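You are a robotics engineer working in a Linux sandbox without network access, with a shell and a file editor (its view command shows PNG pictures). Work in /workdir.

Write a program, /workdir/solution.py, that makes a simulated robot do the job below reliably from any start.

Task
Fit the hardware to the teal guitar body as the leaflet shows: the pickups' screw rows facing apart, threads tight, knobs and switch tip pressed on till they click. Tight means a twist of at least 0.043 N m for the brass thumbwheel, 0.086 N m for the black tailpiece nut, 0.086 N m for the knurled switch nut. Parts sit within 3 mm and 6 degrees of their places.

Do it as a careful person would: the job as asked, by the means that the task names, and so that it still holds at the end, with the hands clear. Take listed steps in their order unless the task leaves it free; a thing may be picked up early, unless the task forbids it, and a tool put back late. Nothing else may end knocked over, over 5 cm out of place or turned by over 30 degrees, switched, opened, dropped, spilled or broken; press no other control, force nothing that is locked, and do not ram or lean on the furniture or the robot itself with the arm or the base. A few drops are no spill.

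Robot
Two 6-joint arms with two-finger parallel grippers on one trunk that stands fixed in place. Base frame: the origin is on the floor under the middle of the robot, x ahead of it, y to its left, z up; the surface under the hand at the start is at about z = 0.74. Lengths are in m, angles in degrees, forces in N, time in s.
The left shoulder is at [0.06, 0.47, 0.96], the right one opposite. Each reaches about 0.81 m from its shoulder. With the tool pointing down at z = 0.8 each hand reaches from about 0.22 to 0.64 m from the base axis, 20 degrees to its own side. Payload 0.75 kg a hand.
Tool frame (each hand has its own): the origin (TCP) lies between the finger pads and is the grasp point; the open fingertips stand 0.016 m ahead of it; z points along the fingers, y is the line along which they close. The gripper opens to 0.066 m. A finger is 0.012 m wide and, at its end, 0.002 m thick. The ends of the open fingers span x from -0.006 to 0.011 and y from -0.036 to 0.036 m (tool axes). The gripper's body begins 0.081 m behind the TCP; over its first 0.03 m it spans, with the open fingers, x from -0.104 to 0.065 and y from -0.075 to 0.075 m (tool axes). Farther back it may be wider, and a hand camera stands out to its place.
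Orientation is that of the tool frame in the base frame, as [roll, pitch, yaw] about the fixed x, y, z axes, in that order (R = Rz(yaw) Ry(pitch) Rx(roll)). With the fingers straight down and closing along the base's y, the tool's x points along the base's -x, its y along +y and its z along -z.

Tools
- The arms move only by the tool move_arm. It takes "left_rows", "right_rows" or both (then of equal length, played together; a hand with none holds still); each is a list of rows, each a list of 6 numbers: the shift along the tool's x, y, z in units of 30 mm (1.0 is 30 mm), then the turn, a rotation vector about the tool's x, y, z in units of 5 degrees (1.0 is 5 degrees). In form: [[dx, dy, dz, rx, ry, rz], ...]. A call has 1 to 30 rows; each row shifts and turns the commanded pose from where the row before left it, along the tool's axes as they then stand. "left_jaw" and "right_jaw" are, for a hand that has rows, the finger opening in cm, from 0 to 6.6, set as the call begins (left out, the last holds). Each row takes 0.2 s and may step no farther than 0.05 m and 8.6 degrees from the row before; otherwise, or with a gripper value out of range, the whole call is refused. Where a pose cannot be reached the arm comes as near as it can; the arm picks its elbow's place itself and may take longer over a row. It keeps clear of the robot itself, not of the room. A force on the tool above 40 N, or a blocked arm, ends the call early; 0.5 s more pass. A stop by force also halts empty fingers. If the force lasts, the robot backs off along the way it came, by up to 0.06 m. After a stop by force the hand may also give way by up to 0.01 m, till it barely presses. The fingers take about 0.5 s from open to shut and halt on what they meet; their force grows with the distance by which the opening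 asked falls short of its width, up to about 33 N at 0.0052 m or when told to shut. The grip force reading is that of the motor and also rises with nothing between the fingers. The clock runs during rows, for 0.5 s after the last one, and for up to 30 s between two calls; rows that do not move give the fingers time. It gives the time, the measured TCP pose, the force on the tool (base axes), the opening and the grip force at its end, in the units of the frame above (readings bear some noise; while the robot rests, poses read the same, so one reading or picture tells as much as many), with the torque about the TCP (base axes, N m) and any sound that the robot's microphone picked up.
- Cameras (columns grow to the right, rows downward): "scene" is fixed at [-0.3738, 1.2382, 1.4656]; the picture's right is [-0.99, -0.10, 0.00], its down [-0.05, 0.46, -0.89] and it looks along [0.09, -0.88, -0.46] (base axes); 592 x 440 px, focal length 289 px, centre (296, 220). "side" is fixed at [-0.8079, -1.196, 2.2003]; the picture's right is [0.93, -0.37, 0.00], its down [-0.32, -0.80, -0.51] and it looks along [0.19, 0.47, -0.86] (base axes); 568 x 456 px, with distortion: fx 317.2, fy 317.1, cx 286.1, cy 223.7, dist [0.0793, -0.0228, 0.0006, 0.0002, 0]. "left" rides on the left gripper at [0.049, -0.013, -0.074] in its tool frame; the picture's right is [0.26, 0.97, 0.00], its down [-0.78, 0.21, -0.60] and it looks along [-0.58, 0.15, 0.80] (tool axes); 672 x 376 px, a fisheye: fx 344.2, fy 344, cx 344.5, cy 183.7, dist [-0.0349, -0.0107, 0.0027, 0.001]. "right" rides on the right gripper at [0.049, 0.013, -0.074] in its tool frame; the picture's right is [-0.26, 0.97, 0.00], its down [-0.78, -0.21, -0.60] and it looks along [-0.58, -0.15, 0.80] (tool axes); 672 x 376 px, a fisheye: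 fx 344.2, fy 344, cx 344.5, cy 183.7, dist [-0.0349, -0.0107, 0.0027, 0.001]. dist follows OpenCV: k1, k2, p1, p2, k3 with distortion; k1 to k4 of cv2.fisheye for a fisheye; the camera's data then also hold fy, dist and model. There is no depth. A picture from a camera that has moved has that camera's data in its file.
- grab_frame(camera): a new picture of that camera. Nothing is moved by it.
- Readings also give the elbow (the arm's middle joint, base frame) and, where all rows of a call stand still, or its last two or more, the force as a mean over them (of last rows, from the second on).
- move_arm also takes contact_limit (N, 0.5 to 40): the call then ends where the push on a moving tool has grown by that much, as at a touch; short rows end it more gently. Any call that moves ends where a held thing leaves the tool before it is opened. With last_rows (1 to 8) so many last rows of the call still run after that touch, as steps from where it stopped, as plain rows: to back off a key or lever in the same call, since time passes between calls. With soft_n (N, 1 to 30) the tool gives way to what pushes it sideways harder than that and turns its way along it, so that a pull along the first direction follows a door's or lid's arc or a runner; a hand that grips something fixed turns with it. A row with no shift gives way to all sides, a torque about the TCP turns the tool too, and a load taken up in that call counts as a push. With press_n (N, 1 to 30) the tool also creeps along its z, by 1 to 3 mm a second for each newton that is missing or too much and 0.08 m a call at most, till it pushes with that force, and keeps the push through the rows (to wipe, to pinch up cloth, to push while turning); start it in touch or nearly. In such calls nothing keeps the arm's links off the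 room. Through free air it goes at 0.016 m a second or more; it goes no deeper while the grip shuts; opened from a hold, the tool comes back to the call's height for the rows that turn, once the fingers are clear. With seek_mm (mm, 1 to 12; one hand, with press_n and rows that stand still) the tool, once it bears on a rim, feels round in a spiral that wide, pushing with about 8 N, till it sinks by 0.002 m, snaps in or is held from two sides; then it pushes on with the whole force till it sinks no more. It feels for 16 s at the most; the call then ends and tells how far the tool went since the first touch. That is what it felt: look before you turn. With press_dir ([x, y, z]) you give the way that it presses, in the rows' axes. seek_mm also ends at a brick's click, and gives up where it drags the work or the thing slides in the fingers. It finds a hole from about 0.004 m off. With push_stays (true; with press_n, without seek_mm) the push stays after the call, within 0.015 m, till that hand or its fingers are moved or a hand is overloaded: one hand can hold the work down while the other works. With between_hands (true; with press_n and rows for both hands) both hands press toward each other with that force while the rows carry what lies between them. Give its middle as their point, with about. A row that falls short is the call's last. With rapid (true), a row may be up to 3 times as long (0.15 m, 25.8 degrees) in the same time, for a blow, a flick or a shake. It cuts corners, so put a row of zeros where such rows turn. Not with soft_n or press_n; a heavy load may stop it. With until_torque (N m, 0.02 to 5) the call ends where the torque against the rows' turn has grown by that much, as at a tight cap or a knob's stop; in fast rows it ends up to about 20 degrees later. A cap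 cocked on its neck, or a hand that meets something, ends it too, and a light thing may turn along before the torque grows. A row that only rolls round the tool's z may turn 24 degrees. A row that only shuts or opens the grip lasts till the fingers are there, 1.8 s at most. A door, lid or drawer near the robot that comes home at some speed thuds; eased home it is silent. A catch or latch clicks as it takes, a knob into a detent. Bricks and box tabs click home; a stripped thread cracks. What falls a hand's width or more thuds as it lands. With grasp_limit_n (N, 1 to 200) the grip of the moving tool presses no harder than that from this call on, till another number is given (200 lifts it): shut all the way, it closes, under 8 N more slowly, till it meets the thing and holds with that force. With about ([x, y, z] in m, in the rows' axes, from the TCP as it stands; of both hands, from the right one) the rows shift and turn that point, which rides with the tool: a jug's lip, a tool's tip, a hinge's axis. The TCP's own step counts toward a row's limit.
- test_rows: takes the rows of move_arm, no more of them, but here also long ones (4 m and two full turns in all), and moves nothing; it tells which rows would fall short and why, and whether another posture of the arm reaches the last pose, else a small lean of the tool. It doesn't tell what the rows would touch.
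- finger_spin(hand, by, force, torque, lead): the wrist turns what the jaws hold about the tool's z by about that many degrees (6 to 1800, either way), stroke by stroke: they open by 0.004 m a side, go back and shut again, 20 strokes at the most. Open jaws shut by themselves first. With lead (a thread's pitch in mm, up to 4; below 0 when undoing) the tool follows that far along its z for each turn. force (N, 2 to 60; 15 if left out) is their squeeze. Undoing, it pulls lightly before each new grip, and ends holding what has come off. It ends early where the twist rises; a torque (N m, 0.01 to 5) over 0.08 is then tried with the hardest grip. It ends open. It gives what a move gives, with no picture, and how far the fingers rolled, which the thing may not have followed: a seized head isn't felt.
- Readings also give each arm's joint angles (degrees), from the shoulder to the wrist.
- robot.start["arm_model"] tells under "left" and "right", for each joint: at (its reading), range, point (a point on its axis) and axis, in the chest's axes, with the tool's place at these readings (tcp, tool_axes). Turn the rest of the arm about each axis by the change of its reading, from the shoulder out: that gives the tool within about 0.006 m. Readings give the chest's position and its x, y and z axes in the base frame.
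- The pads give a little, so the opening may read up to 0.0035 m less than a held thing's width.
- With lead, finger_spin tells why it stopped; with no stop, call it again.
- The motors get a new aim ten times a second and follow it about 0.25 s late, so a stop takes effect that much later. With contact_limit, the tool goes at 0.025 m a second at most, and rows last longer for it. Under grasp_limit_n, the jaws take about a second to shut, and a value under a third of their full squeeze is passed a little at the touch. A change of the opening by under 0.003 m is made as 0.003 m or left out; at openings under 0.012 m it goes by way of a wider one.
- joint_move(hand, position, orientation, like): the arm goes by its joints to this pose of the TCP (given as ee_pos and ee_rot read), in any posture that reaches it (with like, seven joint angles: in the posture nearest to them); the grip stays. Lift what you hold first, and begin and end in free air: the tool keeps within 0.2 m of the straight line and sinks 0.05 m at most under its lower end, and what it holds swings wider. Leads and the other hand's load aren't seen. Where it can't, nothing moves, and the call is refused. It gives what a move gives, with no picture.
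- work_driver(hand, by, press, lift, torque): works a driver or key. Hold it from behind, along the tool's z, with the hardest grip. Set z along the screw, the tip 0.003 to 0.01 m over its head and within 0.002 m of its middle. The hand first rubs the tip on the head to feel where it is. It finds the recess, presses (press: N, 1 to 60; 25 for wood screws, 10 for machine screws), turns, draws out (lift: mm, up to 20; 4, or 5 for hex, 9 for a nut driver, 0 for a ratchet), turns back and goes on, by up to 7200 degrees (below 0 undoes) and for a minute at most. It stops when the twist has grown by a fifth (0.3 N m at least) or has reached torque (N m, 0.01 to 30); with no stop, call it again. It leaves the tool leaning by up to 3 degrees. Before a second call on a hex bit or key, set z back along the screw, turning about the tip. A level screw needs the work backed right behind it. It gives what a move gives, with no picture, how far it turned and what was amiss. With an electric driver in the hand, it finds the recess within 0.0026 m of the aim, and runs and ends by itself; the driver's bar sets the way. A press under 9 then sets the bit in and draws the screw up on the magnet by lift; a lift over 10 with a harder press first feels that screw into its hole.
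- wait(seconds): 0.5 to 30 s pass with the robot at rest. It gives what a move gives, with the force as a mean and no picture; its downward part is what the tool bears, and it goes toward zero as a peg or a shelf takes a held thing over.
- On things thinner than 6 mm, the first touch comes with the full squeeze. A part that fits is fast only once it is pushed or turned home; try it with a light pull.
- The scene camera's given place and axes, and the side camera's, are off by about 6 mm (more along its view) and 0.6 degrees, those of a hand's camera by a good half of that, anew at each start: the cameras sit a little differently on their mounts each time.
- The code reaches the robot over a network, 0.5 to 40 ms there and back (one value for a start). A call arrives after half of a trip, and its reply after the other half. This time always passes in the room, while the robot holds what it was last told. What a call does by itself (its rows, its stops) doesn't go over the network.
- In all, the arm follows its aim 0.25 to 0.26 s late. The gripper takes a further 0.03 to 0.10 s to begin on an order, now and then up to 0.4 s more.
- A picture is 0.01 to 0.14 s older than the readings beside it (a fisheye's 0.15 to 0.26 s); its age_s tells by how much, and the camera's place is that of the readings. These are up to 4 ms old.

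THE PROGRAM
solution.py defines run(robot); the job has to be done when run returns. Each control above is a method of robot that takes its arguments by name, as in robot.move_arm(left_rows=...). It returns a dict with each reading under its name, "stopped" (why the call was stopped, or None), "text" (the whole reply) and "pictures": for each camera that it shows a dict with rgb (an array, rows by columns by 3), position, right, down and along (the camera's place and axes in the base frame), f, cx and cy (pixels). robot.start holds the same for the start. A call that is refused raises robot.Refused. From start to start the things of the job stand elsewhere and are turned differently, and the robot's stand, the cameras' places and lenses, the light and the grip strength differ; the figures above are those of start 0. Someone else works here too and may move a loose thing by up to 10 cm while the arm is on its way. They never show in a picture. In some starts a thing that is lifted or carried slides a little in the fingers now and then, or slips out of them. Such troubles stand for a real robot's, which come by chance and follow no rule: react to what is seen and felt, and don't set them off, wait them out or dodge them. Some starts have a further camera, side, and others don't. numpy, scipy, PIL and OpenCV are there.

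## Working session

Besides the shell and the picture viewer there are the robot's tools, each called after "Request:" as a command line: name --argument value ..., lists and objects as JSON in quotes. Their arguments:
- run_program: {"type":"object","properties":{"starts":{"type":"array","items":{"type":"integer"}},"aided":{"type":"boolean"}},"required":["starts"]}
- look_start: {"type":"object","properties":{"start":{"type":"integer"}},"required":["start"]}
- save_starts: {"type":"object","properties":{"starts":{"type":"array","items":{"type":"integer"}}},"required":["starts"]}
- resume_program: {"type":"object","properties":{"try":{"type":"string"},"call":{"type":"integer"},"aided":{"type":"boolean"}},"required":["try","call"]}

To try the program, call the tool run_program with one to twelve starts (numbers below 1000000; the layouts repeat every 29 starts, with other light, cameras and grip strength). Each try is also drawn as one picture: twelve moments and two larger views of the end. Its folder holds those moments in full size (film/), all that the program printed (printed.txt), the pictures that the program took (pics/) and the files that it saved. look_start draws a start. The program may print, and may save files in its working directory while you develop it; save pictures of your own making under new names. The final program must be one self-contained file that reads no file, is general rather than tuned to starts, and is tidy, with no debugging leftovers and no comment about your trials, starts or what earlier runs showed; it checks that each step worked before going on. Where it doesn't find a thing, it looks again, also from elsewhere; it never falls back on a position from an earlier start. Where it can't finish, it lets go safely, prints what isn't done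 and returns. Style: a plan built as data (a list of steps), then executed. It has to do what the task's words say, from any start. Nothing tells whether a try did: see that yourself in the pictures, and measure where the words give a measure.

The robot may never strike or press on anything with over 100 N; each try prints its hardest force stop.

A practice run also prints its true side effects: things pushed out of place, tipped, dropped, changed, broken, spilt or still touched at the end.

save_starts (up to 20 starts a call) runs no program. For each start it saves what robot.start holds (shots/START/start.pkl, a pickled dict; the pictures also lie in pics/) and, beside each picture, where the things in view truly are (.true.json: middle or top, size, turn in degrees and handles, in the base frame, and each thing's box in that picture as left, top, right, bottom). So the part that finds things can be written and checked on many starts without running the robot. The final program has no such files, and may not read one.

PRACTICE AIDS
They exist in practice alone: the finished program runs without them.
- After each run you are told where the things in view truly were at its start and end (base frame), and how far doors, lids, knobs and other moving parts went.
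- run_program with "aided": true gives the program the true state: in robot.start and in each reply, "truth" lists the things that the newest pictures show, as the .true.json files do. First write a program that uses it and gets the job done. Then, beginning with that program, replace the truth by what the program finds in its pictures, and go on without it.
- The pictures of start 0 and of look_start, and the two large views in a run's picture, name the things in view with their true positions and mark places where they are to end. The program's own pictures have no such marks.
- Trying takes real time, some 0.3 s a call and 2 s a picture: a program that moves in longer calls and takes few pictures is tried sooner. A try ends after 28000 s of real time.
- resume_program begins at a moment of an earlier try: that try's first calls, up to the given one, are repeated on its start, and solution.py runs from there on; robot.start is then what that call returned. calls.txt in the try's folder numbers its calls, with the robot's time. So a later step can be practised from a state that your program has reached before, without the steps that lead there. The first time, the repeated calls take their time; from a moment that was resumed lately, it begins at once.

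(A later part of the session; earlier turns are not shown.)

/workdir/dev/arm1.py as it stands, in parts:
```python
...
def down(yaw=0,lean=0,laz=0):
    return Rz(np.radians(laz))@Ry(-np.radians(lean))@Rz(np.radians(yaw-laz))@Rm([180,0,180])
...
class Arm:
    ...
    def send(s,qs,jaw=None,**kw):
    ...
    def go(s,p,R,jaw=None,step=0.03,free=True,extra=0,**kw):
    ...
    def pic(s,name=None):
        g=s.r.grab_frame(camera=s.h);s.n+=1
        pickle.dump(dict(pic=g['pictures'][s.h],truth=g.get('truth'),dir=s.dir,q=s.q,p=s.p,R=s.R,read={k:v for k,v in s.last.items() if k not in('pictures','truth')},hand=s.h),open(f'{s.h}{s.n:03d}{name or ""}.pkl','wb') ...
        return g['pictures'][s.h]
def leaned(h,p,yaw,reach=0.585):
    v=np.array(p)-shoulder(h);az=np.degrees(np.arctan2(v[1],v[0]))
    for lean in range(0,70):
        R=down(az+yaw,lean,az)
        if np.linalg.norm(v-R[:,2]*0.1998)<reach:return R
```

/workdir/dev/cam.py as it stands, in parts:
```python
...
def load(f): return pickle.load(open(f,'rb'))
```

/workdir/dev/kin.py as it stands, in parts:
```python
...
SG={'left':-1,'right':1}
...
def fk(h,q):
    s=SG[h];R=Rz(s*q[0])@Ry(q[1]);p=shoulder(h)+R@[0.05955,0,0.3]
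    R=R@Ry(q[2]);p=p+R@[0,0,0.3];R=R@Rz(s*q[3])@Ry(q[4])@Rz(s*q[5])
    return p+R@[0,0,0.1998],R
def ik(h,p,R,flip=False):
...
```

```bash
cd /workdir; cat dev/cam.py; cat dev/gba.py; cat dev/cal1.py; cat dev/m.json; cat dev/mont.py
```

```text
import sys;sys.path.insert(0,'/workdir/dev')
from kin import *
from mont import mont
import cv2,pickle,glob
K=np.array([344.2,344.0,344.5,183.7]);KD=np.array([-0.0349,-0.0107,0.0027,0.001])
def proj(c,K=K,k=KD):
    r=np.hypot(c[...,0],c[...,1])+1e-12;t=np.arctan2(r,c[...,2]);t2=t*t
    s=t*(1+t2*(k[0]+t2*(k[1]+t2*(k[2]+t2*k[3]))))/r
    return np.stack([K[2]+K[0]*s*c[...,0],K[3]+K[1]*s*c[...,1]],-1)
def unproj(uv,K=K,k=KD):
    uv=np.asarray(uv,float);x=(uv[...,0]-K[2])/K[0];y=(uv[...,1]-K[3])/K[1];td=np.hypot(x,y)+1e-12;t=td.copy()
    for _ in range(8):
        t2=t*t;t=t-(t*(1+t2*(k[0]+t2*(k[1]+t2*(k[2]+t2*k[3]))))-td)/(1+t2*(3*k[0]+t2*(5*k[1]+t2*(7*k[2]+t2*9*k[3]))))
    s=np.sin(t)/td;return np.stack([x*s,y*s,np.cos(t)],-1)
def pose(p):
    R=np.array([p['right'],p['down'],p['along']]).T;u,_,v=np.linalg.svd(R);return np.array(p['position'],float),u@v
def ortho(rgb,C,R,z,x0,x1,y0,y1,res=0.0005,B=None,grid=0.01):
    u,v=np.meshgrid(np.arange(x0,x1,res),np.arange(y1,y0,-res));X=np.stack([u,v,u*0+z],-1)
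    if B is not None: X=X@B[1].T+B[0]
    m=proj((X-C)@R).astype(np.float32);im=cv2.remap(rgb,m[...,0],m[...,1],cv2.INTER_CUBIC)
    if grid:
        o=im.copy()
        for k in range(int(np.ceil(x0/grid)),int(x1/grid)+1):
            a=int(round((k*grid-x0)/res));cv2.line(o,(a,0),(a,9999),(255,255,0) if k%5==0 else (255,255,255),1)
            if k%2==0:cv2.putText(im,f'{k*grid*1000:.0f}',(a-10,10),0,0.35,(255,0,0),1)
        for k in range(int(np.ceil(y0/grid)),int(y1/grid)+1):
            a=int(round((y1-k*grid)/res));cv2.line(o,(0,a),(9999,a),(255,255,0) if k%5==0 else (255,255,255),1)
            if k%2==0:cv2.putText(im,f'{k*grid*1000:.0f}',(0,a+4),0,0.35,(255,0,0),1)
        im=cv2.addWeighted(im,0.8,o,0.2,0)
    return im
def load(f): return pickle.load(open(f,'rb'))
from cam import *
from scipy.optimize import least_squares
from scipy import ndimage as ndi
ZT=0.783
def rrect(cx,cy,w,h,r,ang=0,n=(10,16,3)):
    P=[];N=[]
    for k in range(4):
        a=k*np.pi/2;nx=np.array([np.cos(a),np.sin(a)]);t=np.array([-nx[1],nx[0]]);d,l=((w/2,h/2),(h/2,w/2))[k%2];m=n[1-k%2]
        for s in (np.arange(m)+.5)/m*2-1: P.append(nx*d+t*s*(l-r));N.append(nx)
        for b in (np.arange(n[2])+.5)/n[2]*np.pi/2:
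            v=nx*np.cos(b)+t*np.sin(b);P.append(nx*(d-r)+t*(l-r)+r*v);N.append(v)
    R=Rz(ang)[:2,:2];return np.array(P)@R.T+[cx,cy],np.array(N)@R.T
def circ(cx,cy,r,n=20):
    a=np.arange(n)/n*2*np.pi;N=np.c_[np.cos(a),np.sin(a)];return N*r+[cx,cy],N
M0=dict(c1x=-5,c2x=91,cy=0,cw=40,ch=72,cr=2,px=128,pw=56,pr=6,sx=-85,sy=-105,sl=146,sw=24,sa=0.11,jx=-175,jy=-27,jr=8.5,bx=-57,by=37,br=6,bz=1.5,tx=-107,ty=41,tr=7,tz=1.5)
def model(m):
    C=[]
    for x in (m['c1x'],m['c2x']):C.append(rrect(x,m['cy'],m['cw'],m['ch'],m['cr'],n=(10,16,1))+(0,))
    P,N=rrect(m['px']+50,m['cy'],100,m['pw'],m['pr'],n=(20,12,2));k=np.arange(len(P));idx=POCK;C.append((P[idx],N[idx],0))
    C.append(rrect(m['sx'],m['sy'],m['sl'],m['sw'],m['sw']/2,m['sa'],n=(24,0,6))+(0,))
    C.append(circ(m['jx'],m['jy'],m['jr'])+(0,))
    for a in 'bt':
        for s in(-1,1):C.append(circ(m[a+'x'],m['cy']+s*m[a+'y'],m[a+'r'],14)+(m[a+'z'],))
    X=np.vstack([np.c_[P,np.full(len(P),z)] for P,N,z in C])/1000+[0,0,ZT];N=np.vstack([np.c_[N,N[:,0]*0] for P,N,z in C])
    return X,N,np.concatenate([[i]*len(c[0]) for i,c in enumerate(C)])
POCK=np.where(rrect(0,0,100,56,6,n=(20,12,2))[0][:,0]<5)[0]
def feats(rgb):
    f=cv2.GaussianBlur(rgb.astype(np.float32),(0,0),0.7);t=(f[...,1]+f[...,2])/2-f[...,0]
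    return f,t
def fingermask(rgbs):
    m=np.array([cv2.GaussianBlur(r,(0,0),1).max(2) for r in rgbs]);s=np.sort(m,0)[-2]
    k=(s<0.42*np.median(s[s>100])+10).astype(np.uint8);k=cv2.morphologyEx(k,cv2.MORPH_OPEN,np.ones((3,3)))
    return cv2.dilate(k,np.ones((9,9)))>0
def coarse(rgb,mask,C,R,m):
    f,t=feats(rgb);v=f.max(2)
    lab=np.where(t>0.18*v,1,np.where(t<-0.08*v,-1,0)).astype(np.float32)*~mask
    res=0.002;O=ortho(lab,C,R,ZT,-.27,.27,-.22,.22,res,grid=0)
    u,w=np.meshgrid(np.arange(-.27,.27,res),np.arange(.22,-.22,-res));O*=np.clip(0.2/np.linalg.norm(np.stack([u,w,u*0+ZT],-1)-C,axis=-1),0,1.5)**2
    X,N,I=model(m);best=None
    for sc in np.arange(.86,1.16,.04):
        for a in np.radians(np.arange(-6,7,3)):
            T=np.zeros((170,220),np.float32)
            def px(P):Q=(P[:,:2]-C[:2])@Rz(a)[:2,:2].T*sc+C[:2];return np.round(np.c_[(Q[:,0]+.22)/res,(.17-Q[:,1])/res]).astype(np.int32)
            for i in range(9):cv2.fillPoly(T,[cv2.convexHull(px(X[I==i]))],1)
            T=cv2.GaussianBlur(T,(0,0),5)-cv2.GaussianBlur(T,(0,0),1)
            S=cv2.matchTemplate(O.astype(np.float32),T,cv2.TM_CCORR);_,mx,_,l=cv2.minMaxLoc(S)
            if best is None or mx>best[0]:best=(mx,sc,a,np.array([l[0]-25,25-l[1]])*res)
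    _,sc,a,d=best
    return np.r_[C[:2]-Rz(-a)[:2,:2]@d/sc,ZT+(C[2]-ZT)/sc],Rz(-a)@R
def search(F,mask,C,R,X,N,I,rng):
    f,t=F;c=(X-C)@R;uv=proj(c);T=np.c_[-N[:,1],N[:,0],N[:,2]]
    tt=proj((X+T*1e-4-C)@R)-uv;n=np.c_[tt[:,1],-tt[:,0]];n/=np.linalg.norm(n,axis=1,keepdims=True);n*=np.sign(((proj((X+N*1e-4-C)@R)-uv)*n).sum(1))[:,None]
    s=np.arange(-rng-2,rng+2.01,0.5);P=(uv[:,None]+s[None,:,None]*n[:,None]).astype(np.float32)
    pr=cv2.remap(t,P[...,0],P[...,1],cv2.INTER_LINEAR);bad=cv2.remap(mask.astype(np.float32),P[...,0],P[...,1],cv2.INTER_LINEAR,borderValue=1)>0
    g=ndi.gaussian_filter1d(pr,1.5,axis=1,order=1)*2;sc=g*np.exp(-.5*(s/rng/.8)**2);sc[:,:4]=sc[:,-4:]=0
    k=np.clip(sc.argmax(1),2,len(s)-3);i=np.arange(len(X))
    for _ in range(2):k=np.clip(k+np.argmax([g[i,k-1],g[i,k],g[i,k+1]],0)-1,1,len(s)-2)
    a,b,d=g[i,k-1],g[i,k],g[i,k+1];off=s[k]+0.25*(a-d)/np.minimum(a-2*b+d,-1e-6)
    good=(b>8)&(b>=a)&(b>=d)&~bad.any(1)&(c[:,2]>0)&(np.linalg.norm(X-C,axis=1)<0.3)
    return np.where(good)[0],(uv+n*off[:,None])[good],n[good]
def upd(C,R,x): return C+x[:3]/1000,Rot.from_rotvec(x[3:]/100).as_matrix()@R
def refine(F,mask,C,R,m,rngs=(14,9,6,4,2.5)):
    X,N,I=model(m);C0,R0=C,R;x=np.zeros(6)
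    for rng in rngs:
        k,u,n=search(F,mask,C,R,X,N,I,rng)
        def r(x):
            c,Rr=upd(C0,R0,x);return np.r_[((proj((X[k]-c)@Rr)-u)*n).sum(1),x/[15,15,15,6,6,6]]
        x=least_squares(r,x,loss='soft_l1' if rng>5 else 'cauchy',f_scale=rng/5).x;C,R=upd(C0,R0,x)
    k,u,n=search(F,mask,C,R,X,N,I,2.5);return C,R,(k,u,n)
def draw(rgb,C,R,X,obs=None,sc=1):
    im=cv2.resize(rgb,None,fx=sc,fy=sc,interpolation=cv2.INTER_CUBIC) if sc!=1 else rgb.copy()
    for p in proj((X-C)@R):
        if np.all(abs(p)<2000):cv2.circle(im,tuple(np.round(((p+.5)*sc-.5)*16).astype(int)),8,(255,0,0),-1,cv2.LINE_AA,4)
    if obs is not None:
        for p in obs:cv2.circle(im,tuple(np.round(((p+.5)*sc-.5)*16).astype(int)),8,(255,255,0),-1,cv2.LINE_AA,4)
    return im
if __name__=='__main__':
    V=[]
    for s in (0,19,26,14):
        for h in SG:
            ds=[load(f) for f in sorted(glob.glob(f'runs/007_start{s}/{h}*.pkl'))];mask=fingermask([d['pic']['rgb'] for d in ds])
            b=[t for t in ds[0]['truth'] if 'body' in t['name']][0];Bp=np.array(b['centre'])*[1,1,0];BR=Rz(np.radians(b['yaw']))
            for i,d in enumerate(ds[:15]):
                C,R=pose(d['pic']);C,R=BR.T@(C-Bp),BR.T@R;F=feats(d['pic']['rgb'])
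                C1,R1=coarse(d['pic']['rgb'],mask,C,R,M0);C2,R2,o=refine(F,mask,C1,R1,M0)
                V.append(dict(s=s,h=h,i=i,d=d,mask=mask,Bp=Bp,BR=BR,C0=C,R0=R,C=C2,R=R2,o=o))
    pickle.dump(V,open('dev/V.pkl','wb'))
    mont([draw(v['d']['pic']['rgb'],v['C'],v['R'],model(M0)[0],v['o'][1]) for v in V[:30:2]],'pics/a.png',3,0.75)
from cam import *
from scipy.optimize import least_squares
exec(open('dev/arm1.py').read())
V=pickle.load(open('dev/V2.pkl','rb'))
np.set_printoptions(precision=2,suppress=True,linewidth=200)
def axes(h,q):
    s=SG[h];R1=Rz(s*q[0]);R2=R1@Ry(q[1]);e=shoulder(h)+R2@[0.05955,0,0.3];R3=R2@Ry(q[2]);w=e+R3@[0,0,.3];R4=R3@Rz(s*q[3]);R5=R4@Ry(q[4])
    return np.array([s*R1[:,2],R1[:,1],R1[:,1],s*R3[:,2],R4[:,1],s*R5[:,2]]),np.array([shoulder(h),shoulder(h),e,w,w,w])
def blocks(v):
    d=v['d'];h=v['h'];C=v['BR']@v['C0']+v['Bp'];R=d['R'];p=d['p'];A,P=axes(h,d['q']);G=grav(h,d['q'])
    rot=lambda a,o:np.r_[np.cross(a,C-o)*1000,a*100]*np.pi/180
    tr=lambda a:np.r_[a,0,0,0]
    J=np.array([rot(a,o) for a,o in zip(A,P)]);Jr=np.array([rot(a,p) for a in A]);I=np.eye(3);Z=Rz(SG[h]*d['q'][0])
    return dict(wt=[tr(a) for a in I],wr=[rot(a,p) for a in I],zr=[rot(a,p) for a in Z.T[:2]],zt=[tr(a) for a in Z.T[:2]],ct=[tr(a) for a in R.T],cr=[rot(a,C) for a in R.T],j=J,jr=Jr,g=(J*G[:,None])[1:5],gr=(Jr*G[:,None])[1:5],bl=J*d['dir'][:,None],baser=[rot(a,shoulder(h)) for a in I],sc=[np.r_[(C-v['Bp']-[0,0,.783])*10,0,0,0]])
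for names in (['wt','wr','ct','cr'],['wt','wr','ct','cr','sc'],['wt','zr','wr','ct','cr','sc'],['j','ct','cr','sc','wt'],['jr','ct','cr','sc','wt'],['jr','j','ct','cr','sc','wt'],['j','g','ct','cr','sc','wt'],['j','ct','cr','sc','wt','baser'],['jr','ct','cr','sc','wt','wr'],['jr','j','ct','cr','sc','wt','wr','g'],['jr','ct','cr','sc','wt','bl']):
    out=[];xs=[]
    for s in (0,19,26,14):
        for h in SG:
            W=[v for v in V if v['s']==s and v['h']==h and v['n']>60];As=[];bs=[];Ls=[]
            for v in W:
                T=np.kron(np.eye(2),v['BR']);y=T@np.r_[(v['C']-v['C0'])*1000,Rot.from_matrix(v['R']@v['R0'].T).as_rotvec()*100]
                b=blocks(v);As.append(np.vstack([b[k] for k in names]).T);bs.append(y);Ls.append(np.linalg.inv(np.linalg.cholesky(T@v['cov']@T.T+np.diag([.15]*3+[.1]*3)**2)))
            A=np.vstack([L@a for L,a in zip(Ls,As)]);b=np.concatenate([L@y for L,y in zip(Ls,bs)]);w=np.ones(len(b))
            for _ in range(5):
                x=np.linalg.solve(A.T@(A*w[:,None])+np.eye(A.shape[1])*.02,A.T@(w*b));r=(A@x-b);w=np.repeat(1/(1+(r.reshape(-1,6)**2).mean(1)/4),6)
            out.append(np.sqrt(np.median((r.reshape(-1,6)**2).mean(1))));xs.append(x)
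    print(names,len(x),np.array(out))
    if names in (['jr','ct','cr','sc','wt'],['j','ct','cr','sc','wt','baser'],['j','ct','cr','sc','wt']):print(np.array(xs))
{"c1x": -5, "c2x": 88.00548366896813, "cy": 0, "cw": 39.30075017242119, "ch": 71.28693327972913, "cr": 2.844591617063642, "px": 125.04847470134092, "pw": 55.91840112765201, "pr": 5.569815706500759, "sx": -83.11760899385308, "sy": -106.06047265841192, "sl": 139.75007268968866, "sw": 25.463638496218532, "sa": 0.13959404477136822, "jx": -168.1304328933055, "jy": -30.002316480078516, "jr": 8.73334090218281, "bx": -57.96704435690356, "by": 37.01127509237656, "br": 6.095552739481806, "bz": 0.9302166840264985, "tx": -108.02641780333421, "ty": 41, "tr": 7.047625445551356, "tz": 1.1146595161089894}import sys,pickle,cv2,numpy as np,glob
def mont(ims,fn,cols=2,sc=1,names=None):
    ims=[cv2.resize(i,None,fx=sc,fy=sc,interpolation=cv2.INTER_CUBIC if sc>1 else cv2.INTER_AREA) if sc!=1 else i.copy() for i in ims]
    if names:
        for i,n in zip(ims,names): cv2.putText(i,n,(3,i.shape[0]-5),0,0.45,(255,255,0),1)
    while len(ims)%cols: ims.append(ims[0]*0)
    cv2.imwrite(fn,np.vstack([np.hstack(ims[i:i+cols]) for i in range(0,len(ims),cols)])[...,::-1])
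if __name__=='__main__':
    fn,cols,sc=sys.argv[1],int(sys.argv[2]),float(sys.argv[3]);fs=sys.argv[4:]
    mont([pickle.load(open(f,'rb'))['pic']['rgb'] if f.endswith('pkl') else cv2.imread(f)[...,::-1].copy() for f in fs],fn,cols,sc,[f.split('/')[-1] for f in fs])
```

```bash
cd /workdir; python3 dev/mont.py pics/a.png 3 0.75 runs/007_start0/left0{01,04,08}g.pkl runs/007_start0/left01{6,7,8,9}t.pkl runs/007_start0/left020t.pkl runs/007_start0/right0{01,05}g.pkl runs/007_start0/right01{6,7,8,9}t.pkl runs/007_start0/right020t.pkl; cat solution.py | tail -40; ls runs/007_start0 | head -60
```

```text
        for i in range(1,n+1):
            qj=q0+(qg-q0)*i/n
            q=ikc(s.h,s.p+(p-s.p)*i/n,fk(s.h,qj)[1]);sag,f=band(s.h,q);d=q-prev
            mv=abs(d)>np.radians(0.03)
            qc=np.where(mv,q-sag+np.sign(d)*f,np.clip(last,q-sag-f,q-sag+f));qc[2]=max(qc[2],np.radians(13))
            a,b=fk(s.h,last),fk(s.h,qc);m=int(max(np.linalg.norm(a[0]-b[0])/0.048,np.linalg.norm(Rot.from_matrix(a[1].T@b[1]).as_rotvec())/0.145))+1
            qs+=[last+(qc-last)*(k+1)/m for k in range(m)];last=qc;prev=q;s.dir=np.where(mv,np.sign(d),s.dir)
        s.send(qs+[qs[-1]]*extra,jaw,**kw)
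        if free:
            sag,f=band(s.h,s.q);est=s.q-sag+s.dir*f
            slid=((s.q-q0)*s.dir>np.radians(0.3))
            s.qc=np.where(slid,s.qc+0.5*(est-s.qc),s.qc)
            s.qc=np.clip(s.qc,s.q-sag-1.3*f-0.004,s.q-sag+1.3*f+0.004)
        s.rep('go',p,R)
        return True
    def pic(s,name=None):
        g=s.r.grab_frame(camera=s.h);s.n+=1
        pickle.dump(dict(pic=g['pictures'][s.h],truth=g.get('truth'),dir=s.dir,q=s.q,p=s.p,R=s.R,read={k:v for k,v in s.last.items() if k not in('pictures','truth')},hand=s.h),open(f'{s.h}{s.n:03d}{name or ""}.pkl','wb'))
        return g['pictures'][s.h]
def leaned(h,p,yaw,reach=0.585):
    v=np.array(p)-shoulder(h);az=np.degrees(np.arctan2(v[1],v[0]))
    for lean in range(0,70):
        R=down(az+yaw,lean,az)
        if np.linalg.norm(v-R[:,2]*0.1998)<reach:return R
def run(robot):
    t0=time.time();print('wall',t0)
    A={h:Arm(robot,h) for h in SG}
    B=np.array([t for t in robot.start['truth'] if 'body' in t['name']][0]['centre'])*[1,1,0]
    for h,a in A.items(): a.go([0.35,-SG[h]*0.3,0.95],down())
    plan={'left':[((-.02,.10,.93),0),((-.02,.10,.85),0),((-.02,.10,.85),60),((-.02,.10,.85),-60),((-.02,.10,.85),120),((-.02,.10,.85),-120),((-.11,.08,.85),0),((-.11,.14,.85),70),((-.11,.14,.90),-70),((0,.16,.84),0),((0.03,.12,.84),30),((-.05,.03,.85),0),((-.05,.0,.87),40),((-.14,.0,.87),40),((-.14,.15,.92),40)],
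      'right':[((-.02,-.10,.93),0),((-.02,-.10,.85),0),((-.02,-.10,.85),60),((-.02,-.10,.85),-60),((-.02,-.10,.85),120),((-.02,-.10,.85),-120),((-.09,-.1,.85),0),((-.09,-.15,.84),70),((-.09,-.12,.90),-70),((0.08,-.17,.84),0),((0.08,-.17,.84),-80),((0.08,-.17,.86),80),((-.05,-.03,.86),0),((-.14,-.05,.87),-40),((-.1,-.15,.92),-40)]}
    for h,a in A.items():
        for p,yaw in plan[h]:
            p=B+p;R=leaned(h,p,yaw)
            a.go(p,R,extra=1);a.pic('g')
        a.go(a.p*[1,1,0]+[0,0,.92],a.R)
        for x,y in [(0.33,0.3),(0.33,0.45),(0.48,0.45),(0.48,0.3),(0.58,0.33),(0.58,0.45)]:
            p=np.array([x,-SG[h]*y,0.88]);a.go(p,leaned(h,p,0),extra=1);a.pic('t')
        a.go([0.35,-SG[h]*0.3,0.95],down())
    print('wall',time.time(),time.time()-t0)
calls.txt
film
film.png
left001g.pkl
left002g.pkl
left003g.pkl
left004g.pkl
left005g.pkl
left006g.pkl
left007g.pkl
left008g.pkl
left009g.pkl
left010g.pkl
left011g.pkl
left012g.pkl
left013g.pkl
left014g.pkl
left015g.pkl
left016t.pkl
left017t.pkl
left018t.pkl
left019t.pkl
left020t.pkl
left021t.pkl
pics
printed.txt
right001g.pkl
right002g.pkl
right003g.pkl
right004g.pkl
right005g.pkl
right006g.pkl
right007g.pkl
right008g.pkl
right009g.pkl
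right010g.pkl
right011g.pkl
right012g.pkl
right013g.pkl
right014g.pkl
right015g.pkl
right016t.pkl
right017t.pkl
right018t.pkl
right019t.pkl
right020t.pkl
right021t.pkl
solution.py
```

View /workdir/pics/a.png

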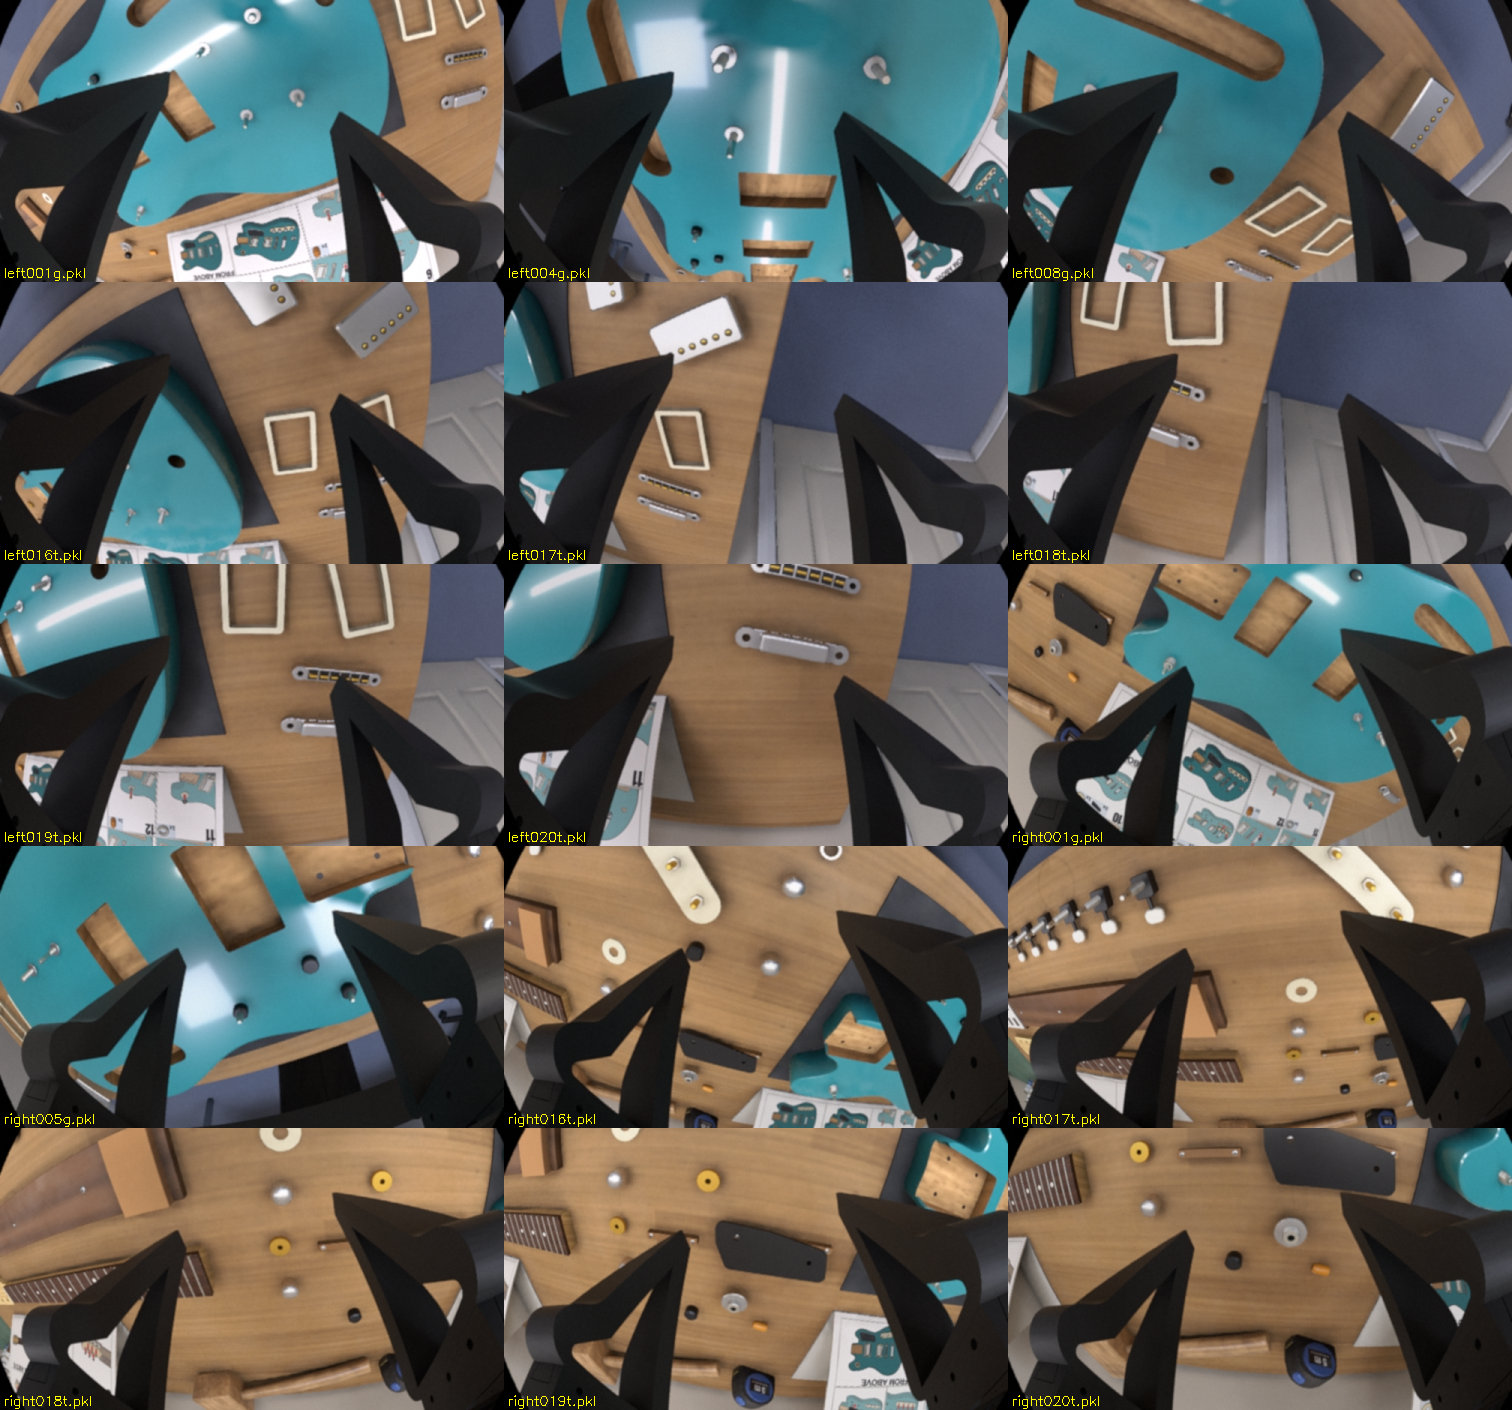

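View /workdir/start0/pics/000_scene.png

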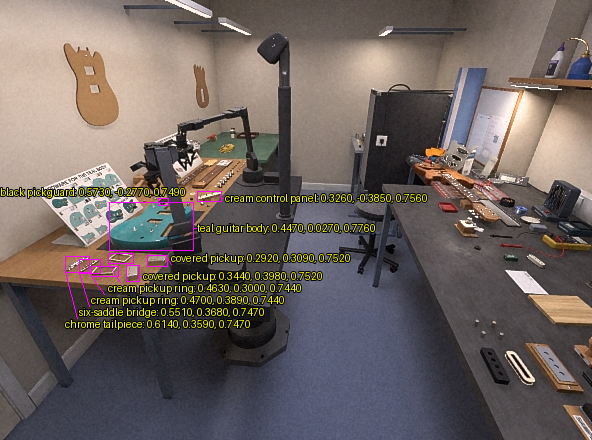

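```bash
cd /workdir; python3 -c "
import cv2
for i in range(4): print(cv2.imread(f'pics/leaf{i}.png').shape)"; python3 - <<'E'
import pickle,json,glob
d=pickle.load(open('runs/007_start0/right019t.pkl','rb'))
for t in d['truth']: print(t)
print(d['read'].keys())
print(d['read']['text'])
E
```

```text
(1120, 1280, 3)
(1120, 1280, 3)
(1120, 1280, 3)
(1120, 1280, 3)
{'name': 'teal guitar body', 'centre': [0.447, 0.027, 0.776], 'size': [0.415, 0.322, 0.066], 'yaw': -90.0, 'tilt': 0, 'foot_top_z': [0.743, 0.809]}
{'name': 'covered pickup', 'centre': [0.292, 0.309, 0.752], 'size': [0.038, 0.07, 0.024], 'yaw': 105.0, 'tilt': 0, 'foot_top_z': [0.74, 0.764]}
{'name': 'cream pickup ring', 'centre': [0.463, 0.3, 0.744], 'size': [0.049, 0.081, 0.008], 'yaw': -97.0, 'tilt': 0, 'foot_top_z': [0.74, 0.748]}
{'name': 'covered pickup', 'centre': [0.344, 0.398, 0.752], 'size': [0.038, 0.07, 0.024], 'yaw': 30.0, 'tilt': 0, 'foot_top_z': [0.74, 0.764]}
{'name': 'cream pickup ring', 'centre': [0.47, 0.389, 0.744], 'size': [0.049, 0.081, 0.008], 'yaw': -80.0, 'tilt': 0, 'foot_top_z': [0.74, 0.748]}
{'name': 'six-saddle bridge', 'centre': [0.551, 0.368, 0.747], 'size': [0.014, 0.088, 0.014], 'yaw': -11.0, 'tilt': 0, 'foot_top_z': [0.74, 0.754]}
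{'name': 'chrome tailpiece', 'centre': [0.614, 0.359, 0.747], 'size': [0.019, 0.101, 0.014], 'yaw': 169.0, 'tilt': 0, 'foot_top_z': [0.74, 0.754]}
{'name': 'cream control panel', 'centre': [0.326, -0.385, 0.756], 'size': [0.158, 0.034, 0.032], 'yaw': 45.0, 'tilt': 0, 'foot_top_z': [0.74, 0.772]}
{'name': 'output jack', 'centre': [0.644, -0.309, 0.753], 'size': [0.03, 0.03, 0.026], 'yaw': -110.0, 'tilt': 0, 'foot_top_z': [0.74, 0.766]}
{'name': 'round switch plate', 'centre': [0.46, -0.433, 0.741], 'size': [0.034, 0.034, 0.002], 'yaw': -93.0, 'tilt': 0, 'foot_top_z': [0.74, 0.742]}
{'name': 'black pickguard', 'centre': [0.573, -0.277, 0.749], 'size': [0.118, 0.055, 0.003], 'yaw': -90.0, 'tilt': 0, 'foot_top_z': [0.748, 0.751]}
{'name': 'brass thumbwheel', 'centre': [0.569, -0.448, 0.744], 'size': [0.021, 0.021, 0.008], 'yaw': -114.0, 'tilt': 0, 'foot_top_z': [0.74, 0.748]}
{'name': 'black tailpiece nut', 'centre': [0.424, -0.337, 0.747], 'size': [0.018, 0.018, 0.014], 'yaw': -110.0, 'tilt': 0, 'foot_top_z': [0.74, 0.753]}
{'name': 'brass thumbwheel', 'centre': [0.509, -0.347, 0.744], 'size': [0.021, 0.021, 0.008], 'yaw': -87.0, 'tilt': 0, 'foot_top_z': [0.74, 0.748]}
{'name': 'black tailpiece nut', 'centre': [0.687, -0.363, 0.747], 'size': [0.018, 0.018, 0.014], 'yaw': 33.0, 'tilt': 0, 'foot_top_z': [0.74, 0.753]}
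{'name': 'chrome dome knob', 'centre': [0.41, -0.264, 0.75], 'size': [0.019, 0.019, 0.019], 'yaw': 108.0, 'tilt': 0, 'foot_top_z': [0.74, 0.759]}
dict_keys(['stopped', 'text', 't', 'left_ee_pos', 'left_ee_rot', 'left_contact_force', 'left_moment', 'left_finger_gap', 'left_finger_force', 'left_joint angles', 'left_elbow', 'right_ee_pos', 'right_ee_rot', 'right_contact_force', 'right_moment', 'right_finger_gap', 'right_finger_force', 'right_joint angles', 'right_elbow', "right joints allow a turn about the tool's z of", 'chest position', 'chest axes'])
t: 135.7
left_ee_pos: [0.3471, 0.2999, 0.9534]
left_ee_rot: [-179.8, 0.3, 179.9]
left_contact_force: [2.0, -1.3, -1.4]
left_moment: [0.0, -0.01, 0.01]
left_finger_gap: 0.066
left_finger_force: 0.1
left_joint angles: [30.6, -1.3, 0.0, 112.4, 0.1, 68.6, 30.4]
left_elbow: [0.105, 0.443, 1.2608]
right_ee_pos: [0.4804, -0.3004, 0.8796]
right_ee_rot: [-179.9, 0.1, -158.1]
right_contact_force: [-14.1, -6.5, -1.2]
right_moment: [0.19, -0.21, -0.06]
right_finger_gap: 0.066
right_finger_force: 0.1
right_joint angles: [22.1, 25.1, 0.0, 89.9, -0.1, 64.8, 0.1]
right_elbow: [0.228, -0.402, 1.206]
right joints allow a turn about the tool's z of: [170.0, -170.0]
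chest position: [-0.0, -0.0001, 0.96]
chest axes: [[1.0, 0.0, 0.0], [0.0, 1.0, 0.0], [0.0, 0.0, 1.0]]
```

View /workdir/pics/leaf0.png

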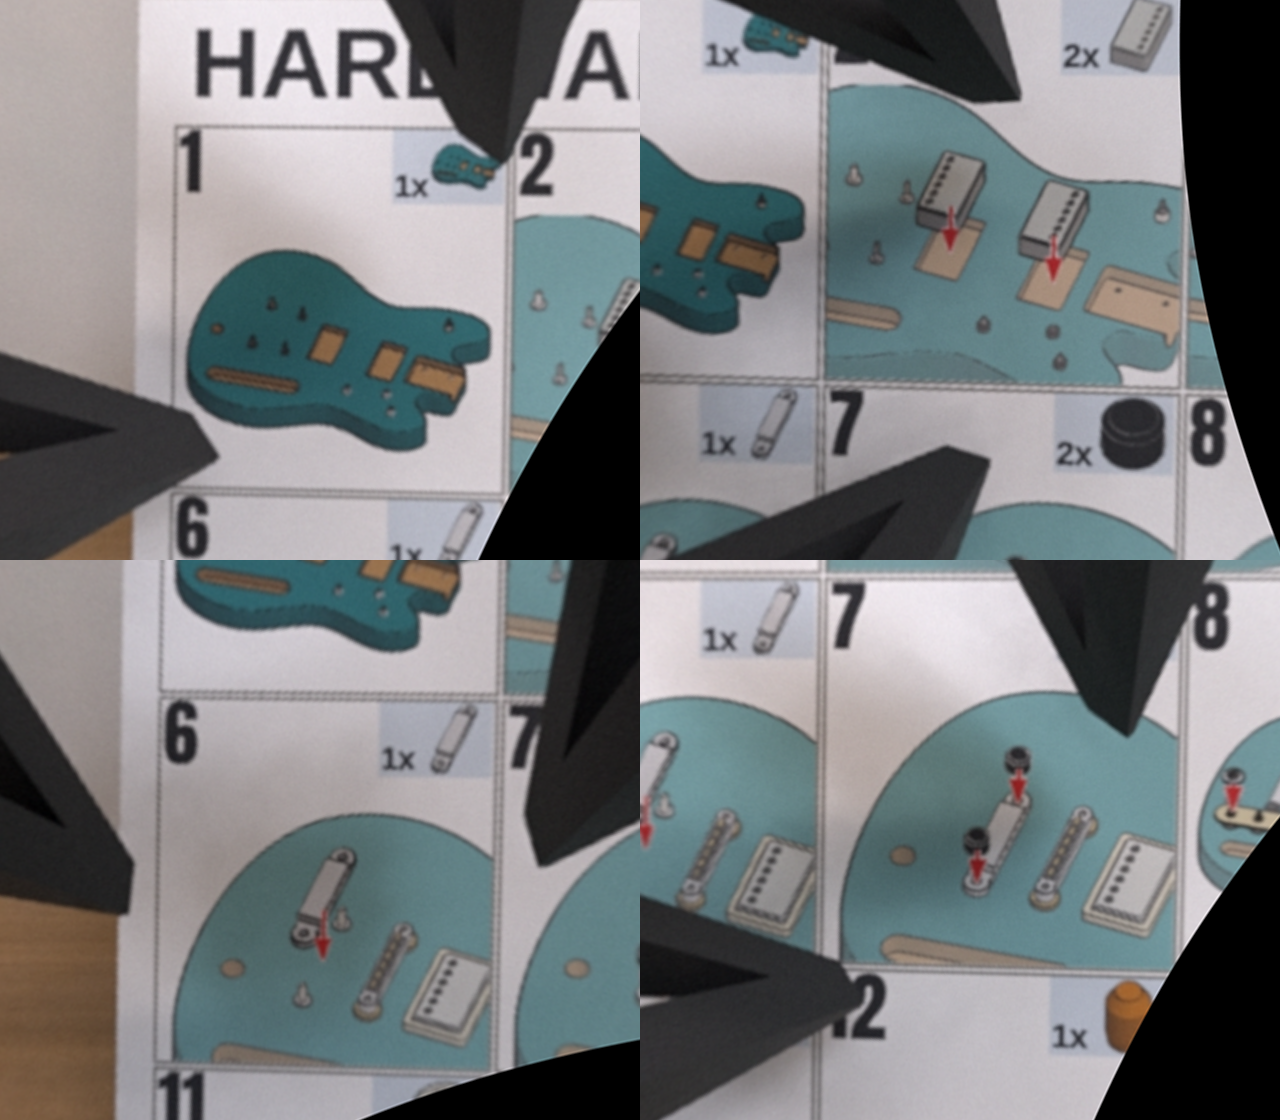

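View /workdir/pics/leaf2.png

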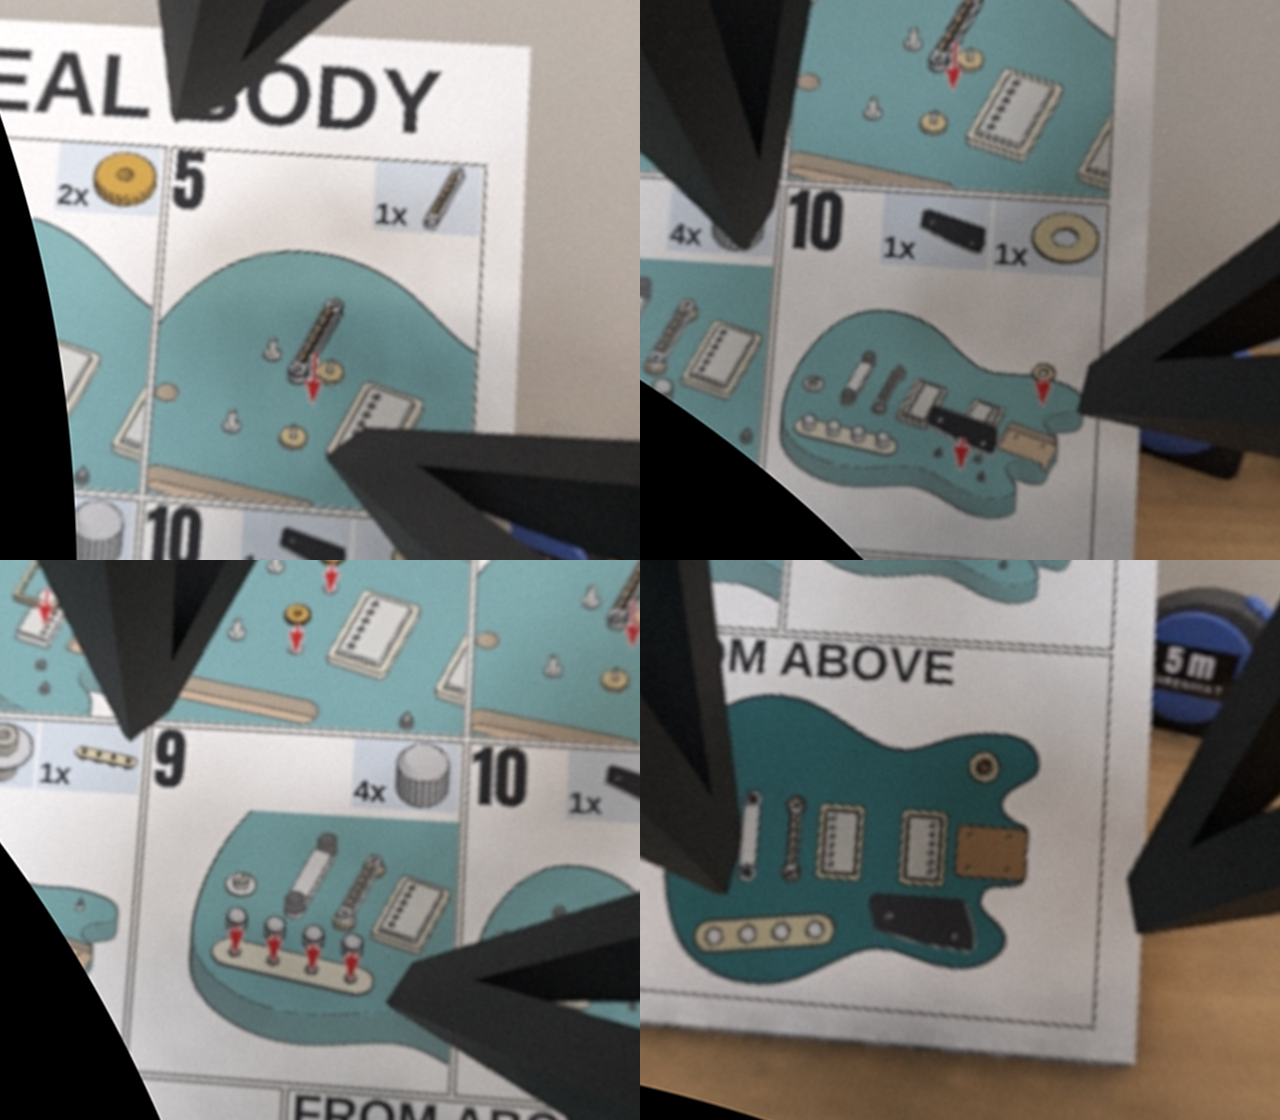

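```bash
cd /workdir; cat > dev/lay.py <<'E'
import json,glob,numpy as np,pickle
def layout(s):
    T={}
    for f in glob.glob(f'/workdir/shots/{s}/pics/*.true.json'):
        j=json.load(open(f));j=j if isinstance(j,list) else j.get('things',j)
        for t in j:T[(t['name'],tuple(t['centre']))]=t
    return list(T.values())
if __name__=='__main__':
    for s in range(29):
        L=layout(s);b=[t for t in L if 'body' in t['name']][0];o=[]
        for t in L:
            x,y,z=t['centre'];d=np.hypot(x-.06,abs(y)-.47)
            if t is not b and (d>.6 or t['tilt'] not in(0,90)):o.append(f"{t['name'].split()[-1]}({x:.2f},{y:.2f} d{d:.2f} y{t['yaw']:.0f}{' T%d'%t['tilt'] if t['tilt'] else ''})")
        print(s,len(L),b['centre'][:2],b['yaw'],' '.join(o))
E
python3 dev/lay.py; python3 dev/cal1.py | sed -n '4,12p'
```

```text
0 16 [0.447, 0.027] -90.0 jack(0.64,-0.31 d0.61 y-110) nut(0.69,-0.36 d0.64 y33)
1 16 [0.447, 0.077] -90.0 ring(0.71,0.44 d0.65 y-98) bridge(0.69,0.38 d0.64 y83)
2 16 [0.447, -0.023] -90.0 pickup(0.66,0.28 d0.63 y117) thumbwheel(0.69,-0.32 d0.64 y-32) nut(0.63,-0.29 d0.60 y96) knob(0.70,-0.45 d0.64 y-42)
3 16 [0.447, 0.027] -90.0 ring(0.70,0.34 d0.66 y-156) pickguard(0.60,-0.28 d0.57 y-93 T14) thumbwheel(0.68,-0.25 d0.66 y68) knob(0.73,-0.32 d0.69 y-93)
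4 16 [0.447, 0.027] -90.0 ring(0.67,0.29 d0.63 y111) jack(0.68,-0.27 d0.65 y-141)
5 16 [0.447, 0.027] -90.0 tailpiece(0.67,0.38 d0.62 y-135) plate(0.70,-0.27 d0.67 y-122) nut(0.66,-0.21 d0.65 y-111) thumbwheel(0.67,-0.38 d0.61 y-40) nut(0.66,-0.34 d0.62 y-179)
6 16 [0.447, 0.027] -90.0 ring(0.74,0.36 d0.69 y89) bridge(0.64,0.33 d0.60 y59) plate(0.69,-0.31 d0.65 y-52) knob(0.64,-0.22 d0.63 y23)
7 16 [0.497, 0.077] -90.0 tailpiece(0.72,0.44 d0.66 y15) pickguard(0.62,-0.22 d0.61 y-89) thumbwheel(0.72,-0.31 d0.68 y-175) nut(0.76,-0.36 d0.70 y-43)
8 16 [0.447, 0.027] -90.0 tailpiece(0.74,0.35 d0.69 y-24) plate(0.70,-0.34 d0.65 y-57) thumbwheel(0.71,-0.41 d0.66 y-46)
9 16 [0.447, 0.027] -90.0 thumbwheel(0.69,-0.25 d0.67 y52) nut(0.66,-0.13 d0.69 y18)
10 16 [0.447, 0.027] -90.0 pickup(0.65,0.29 d0.62 y85) nut(0.70,-0.26 d0.68 y178) thumbwheel(0.69,-0.40 d0.63 y174)
11 16 [0.497, 0.077] -90.0 tailpiece(0.74,0.38 d0.68 y2) pickguard(0.62,-0.23 d0.61 y-90) thumbwheel(0.68,-0.26 d0.66 y102)
12 16 [0.499, -0.014] -89.0 tailpiece(0.65,0.24 d0.63 y-81) plate(0.68,-0.43 d0.63 y-94) thumbwheel(0.75,-0.37 d0.70 y-50) nut(0.75,-0.46 d0.69 y-9)
13 16 [0.447, -0.073] -90.0 bridge(0.67,0.22 d0.66 y-124) tailpiece(0.64,0.29 d0.61 y-100)
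14 16 [0.426, 0.048] -98.0 pickup(0.76,0.32 d0.71 y-25) plate(0.69,-0.34 d0.64 y-57)
15 16 [0.444, -0.023] -91.0 tailpiece(0.69,0.31 d0.65 y-11) nut(0.71,-0.35 d0.66 y-98)
16 16 [0.447, 0.077] -90.0 ring(0.68,0.45 d0.62 y-115) tailpiece(0.71,0.35 d0.66 y72) jack(0.66,-0.27 d0.63 y162) nut(0.64,-0.15 d0.66 y-48)
17 16 [0.447, 0.077] -90.0 pickup(0.68,0.38 d0.62 y177) tailpiece(0.65,0.23 d0.63 y-180) thumbwheel(0.65,-0.18 d0.65 y126) nut(0.66,-0.24 d0.65 y25)
18 16 [0.453, 0.029] -90.0 bridge(0.71,0.27 d0.69 y-91) plate(0.58,-0.40 d0.53 y-97 T26) nut(0.67,-0.49 d0.61 y-54) knob(0.67,-0.44 d0.61 y-21)
19 16 [0.497, -0.023] -90.0 bridge(0.70,0.36 d0.65 y168) plate(0.64,-0.45 d0.58 y-60 T20) nut(0.71,-0.31 d0.67 y-114)
20 16 [0.447, 0.027] -90.0 ring(0.71,0.34 d0.67 y177) jack(0.70,-0.28 d0.67 y77) plate(0.56,-0.39 d0.51 y-125 T17)
21 16 [0.447, 0.027] -90.0 tailpiece(0.66,0.35 d0.61 y6) nut(0.71,-0.26 d0.68 y168)
22 16 [0.447, 0.027] -90.0 tailpiece(0.66,0.34 d0.62 y-64) jack(0.68,-0.35 d0.63 y40) plate(0.65,-0.28 d0.62 y-77)
23 16 [0.497, -0.023] -90.0 tailpiece(0.75,0.30 d0.71 y83) plate(0.68,-0.45 d0.62 y-79) nut(0.73,-0.29 d0.70 y-55)
24 16 [0.447, 0.027] -90.0 tailpiece(0.73,0.38 d0.67 y57) nut(0.72,-0.21 d0.71 y162)
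25 16 [0.445, -0.01] -90.0 pickup(0.72,0.28 d0.69 y88) plate(0.71,-0.33 d0.67 y-51) nut(0.68,-0.39 d0.62 y-56)
26 16 [0.447, 0.127] -90.0 tailpiece(0.78,0.41 d0.72 y71) pickguard(0.55,-0.18 d0.57 y-93 T13) nut(0.66,-0.34 d0.62 y49) nut(0.65,-0.06 d0.72 y-94)
27 16 [0.497, -0.023] -90.0 bridge(0.62,0.26 d0.60 y-24) tailpiece(0.70,0.20 d0.69 y174) jack(0.72,-0.34 d0.67 y-102) knob(0.70,-0.25 d0.68 y-35)
28 16 [0.447, 0.027] -90.0 tailpiece(0.69,0.39 d0.63 y8)
['j', 'ct', 'cr', 'sc', 'wt'] 16 [0.92 1.15 0.74 0.99 1.26 1.25 0.99 1.07]
[[ -0.67   0.16  -0.34   2.02   1.67  -0.79   0.44   2.44   4.11  -0.45  -0.18   0.83  -0.23   4.05  -1.15  -4.34]
 [  0.92   0.06  -0.36  -2.73  -0.6    0.06   0.31   0.99   4.11   0.14   0.04  -0.23  -0.04  -4.66  -0.81   3.33]
 [ -0.15   0.12  -0.43   0.12   2.05  -2.15   4.31  -0.54  -0.13  -0.01   0.13   2.63  -0.01   4.48  -3.83  -4.45]
 [ -1.12  -0.02  -0.35   3.58   1.4   -2.75  -1.33   0.06  -0.15   0.23  -0.33  -0.14  -0.08   2.74  -5.54  -2.02]
 [  0.38  -0.01  -0.03  -1.6   -3.7    1.45   1.76   1.1   -1.97   0.15  -0.26   2.45  -0.1  -14.19  -4.38  -2.64]
 [  1.11   0.08  -0.21  -3.77  -1.54   0.54  -2.72   1.81   2.21  -0.2   -0.32  -0.47  -0.05  -7.15   0.23  -6.43]
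 [  0.83  -0.23   0.35  -1.84   1.43  -0.62  -1.4    2.66   3.98  -0.08   0.09   0.15  -0.08   7.51  -0.98  -5.07]
 [ -0.08  -0.03   0.09  -1.35  -0.86  -1.81   0.37  -0.79  -1.81  -0.06  -0.05  -0.1   -0.09  -7.76   1.69  -0.92]]
```

```bash
cd /workdir; cat > dev/e1.py <<'E'
def run(robot):
    import builtins,io,contextlib
    log=[]
    with contextlib.redirect_stdout(io.StringIO()):
        A={h:Arm(robot,h) for h in SG}
        for h,a in A.items(): a.go([0.35,-SG[h]*0.3,0.95],down())
        for h,a in A.items():
            p=np.array([0.45,-SG[h]*0.12,0.87]);R=leaned(h,p,0);a.go(p+[0,0,.03],R);a.go(p,R,extra=1)
            for jaw in (6.6,5,4,3,2,1,0):
                a.send([a.qc]*4,jaw);a.pic('f')
            a.send([a.qc]*4,3)
            if h=='left':
                def step(tag,dq,n=1):
                    a.send([a.qc+np.radians(dq)*(i+1)/n for i in range(n)]);log.append((tag,a.qc.copy(),a.q.copy(),a.p.copy(),a.last[h+'_contact_force'],a.last['t']))
                for i in range(8):step('zero',np.zeros(6))
                for j,s in ((3,.08),(4,.08),(5,.15),(0,.06)):
                    for sg in (1,-1):
                        for i in range(10):step(f'q{j}',np.eye(6)[j]*s*sg)
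                for i in range(12):
                    q=ik(h,fk(h,a.qc)[0]-[0,0,.0007],fk(h,a.qc)[1]);step('z',np.degrees(q-a.qc))
            a.go([0.35,-SG[h]*0.3,0.95],down())
    pickle.dump(log,open('log.pkl','wb'))
E
cat dev/kin.py dev/arm1.py dev/e1.py > solution.py
```

```text
(no output)
```

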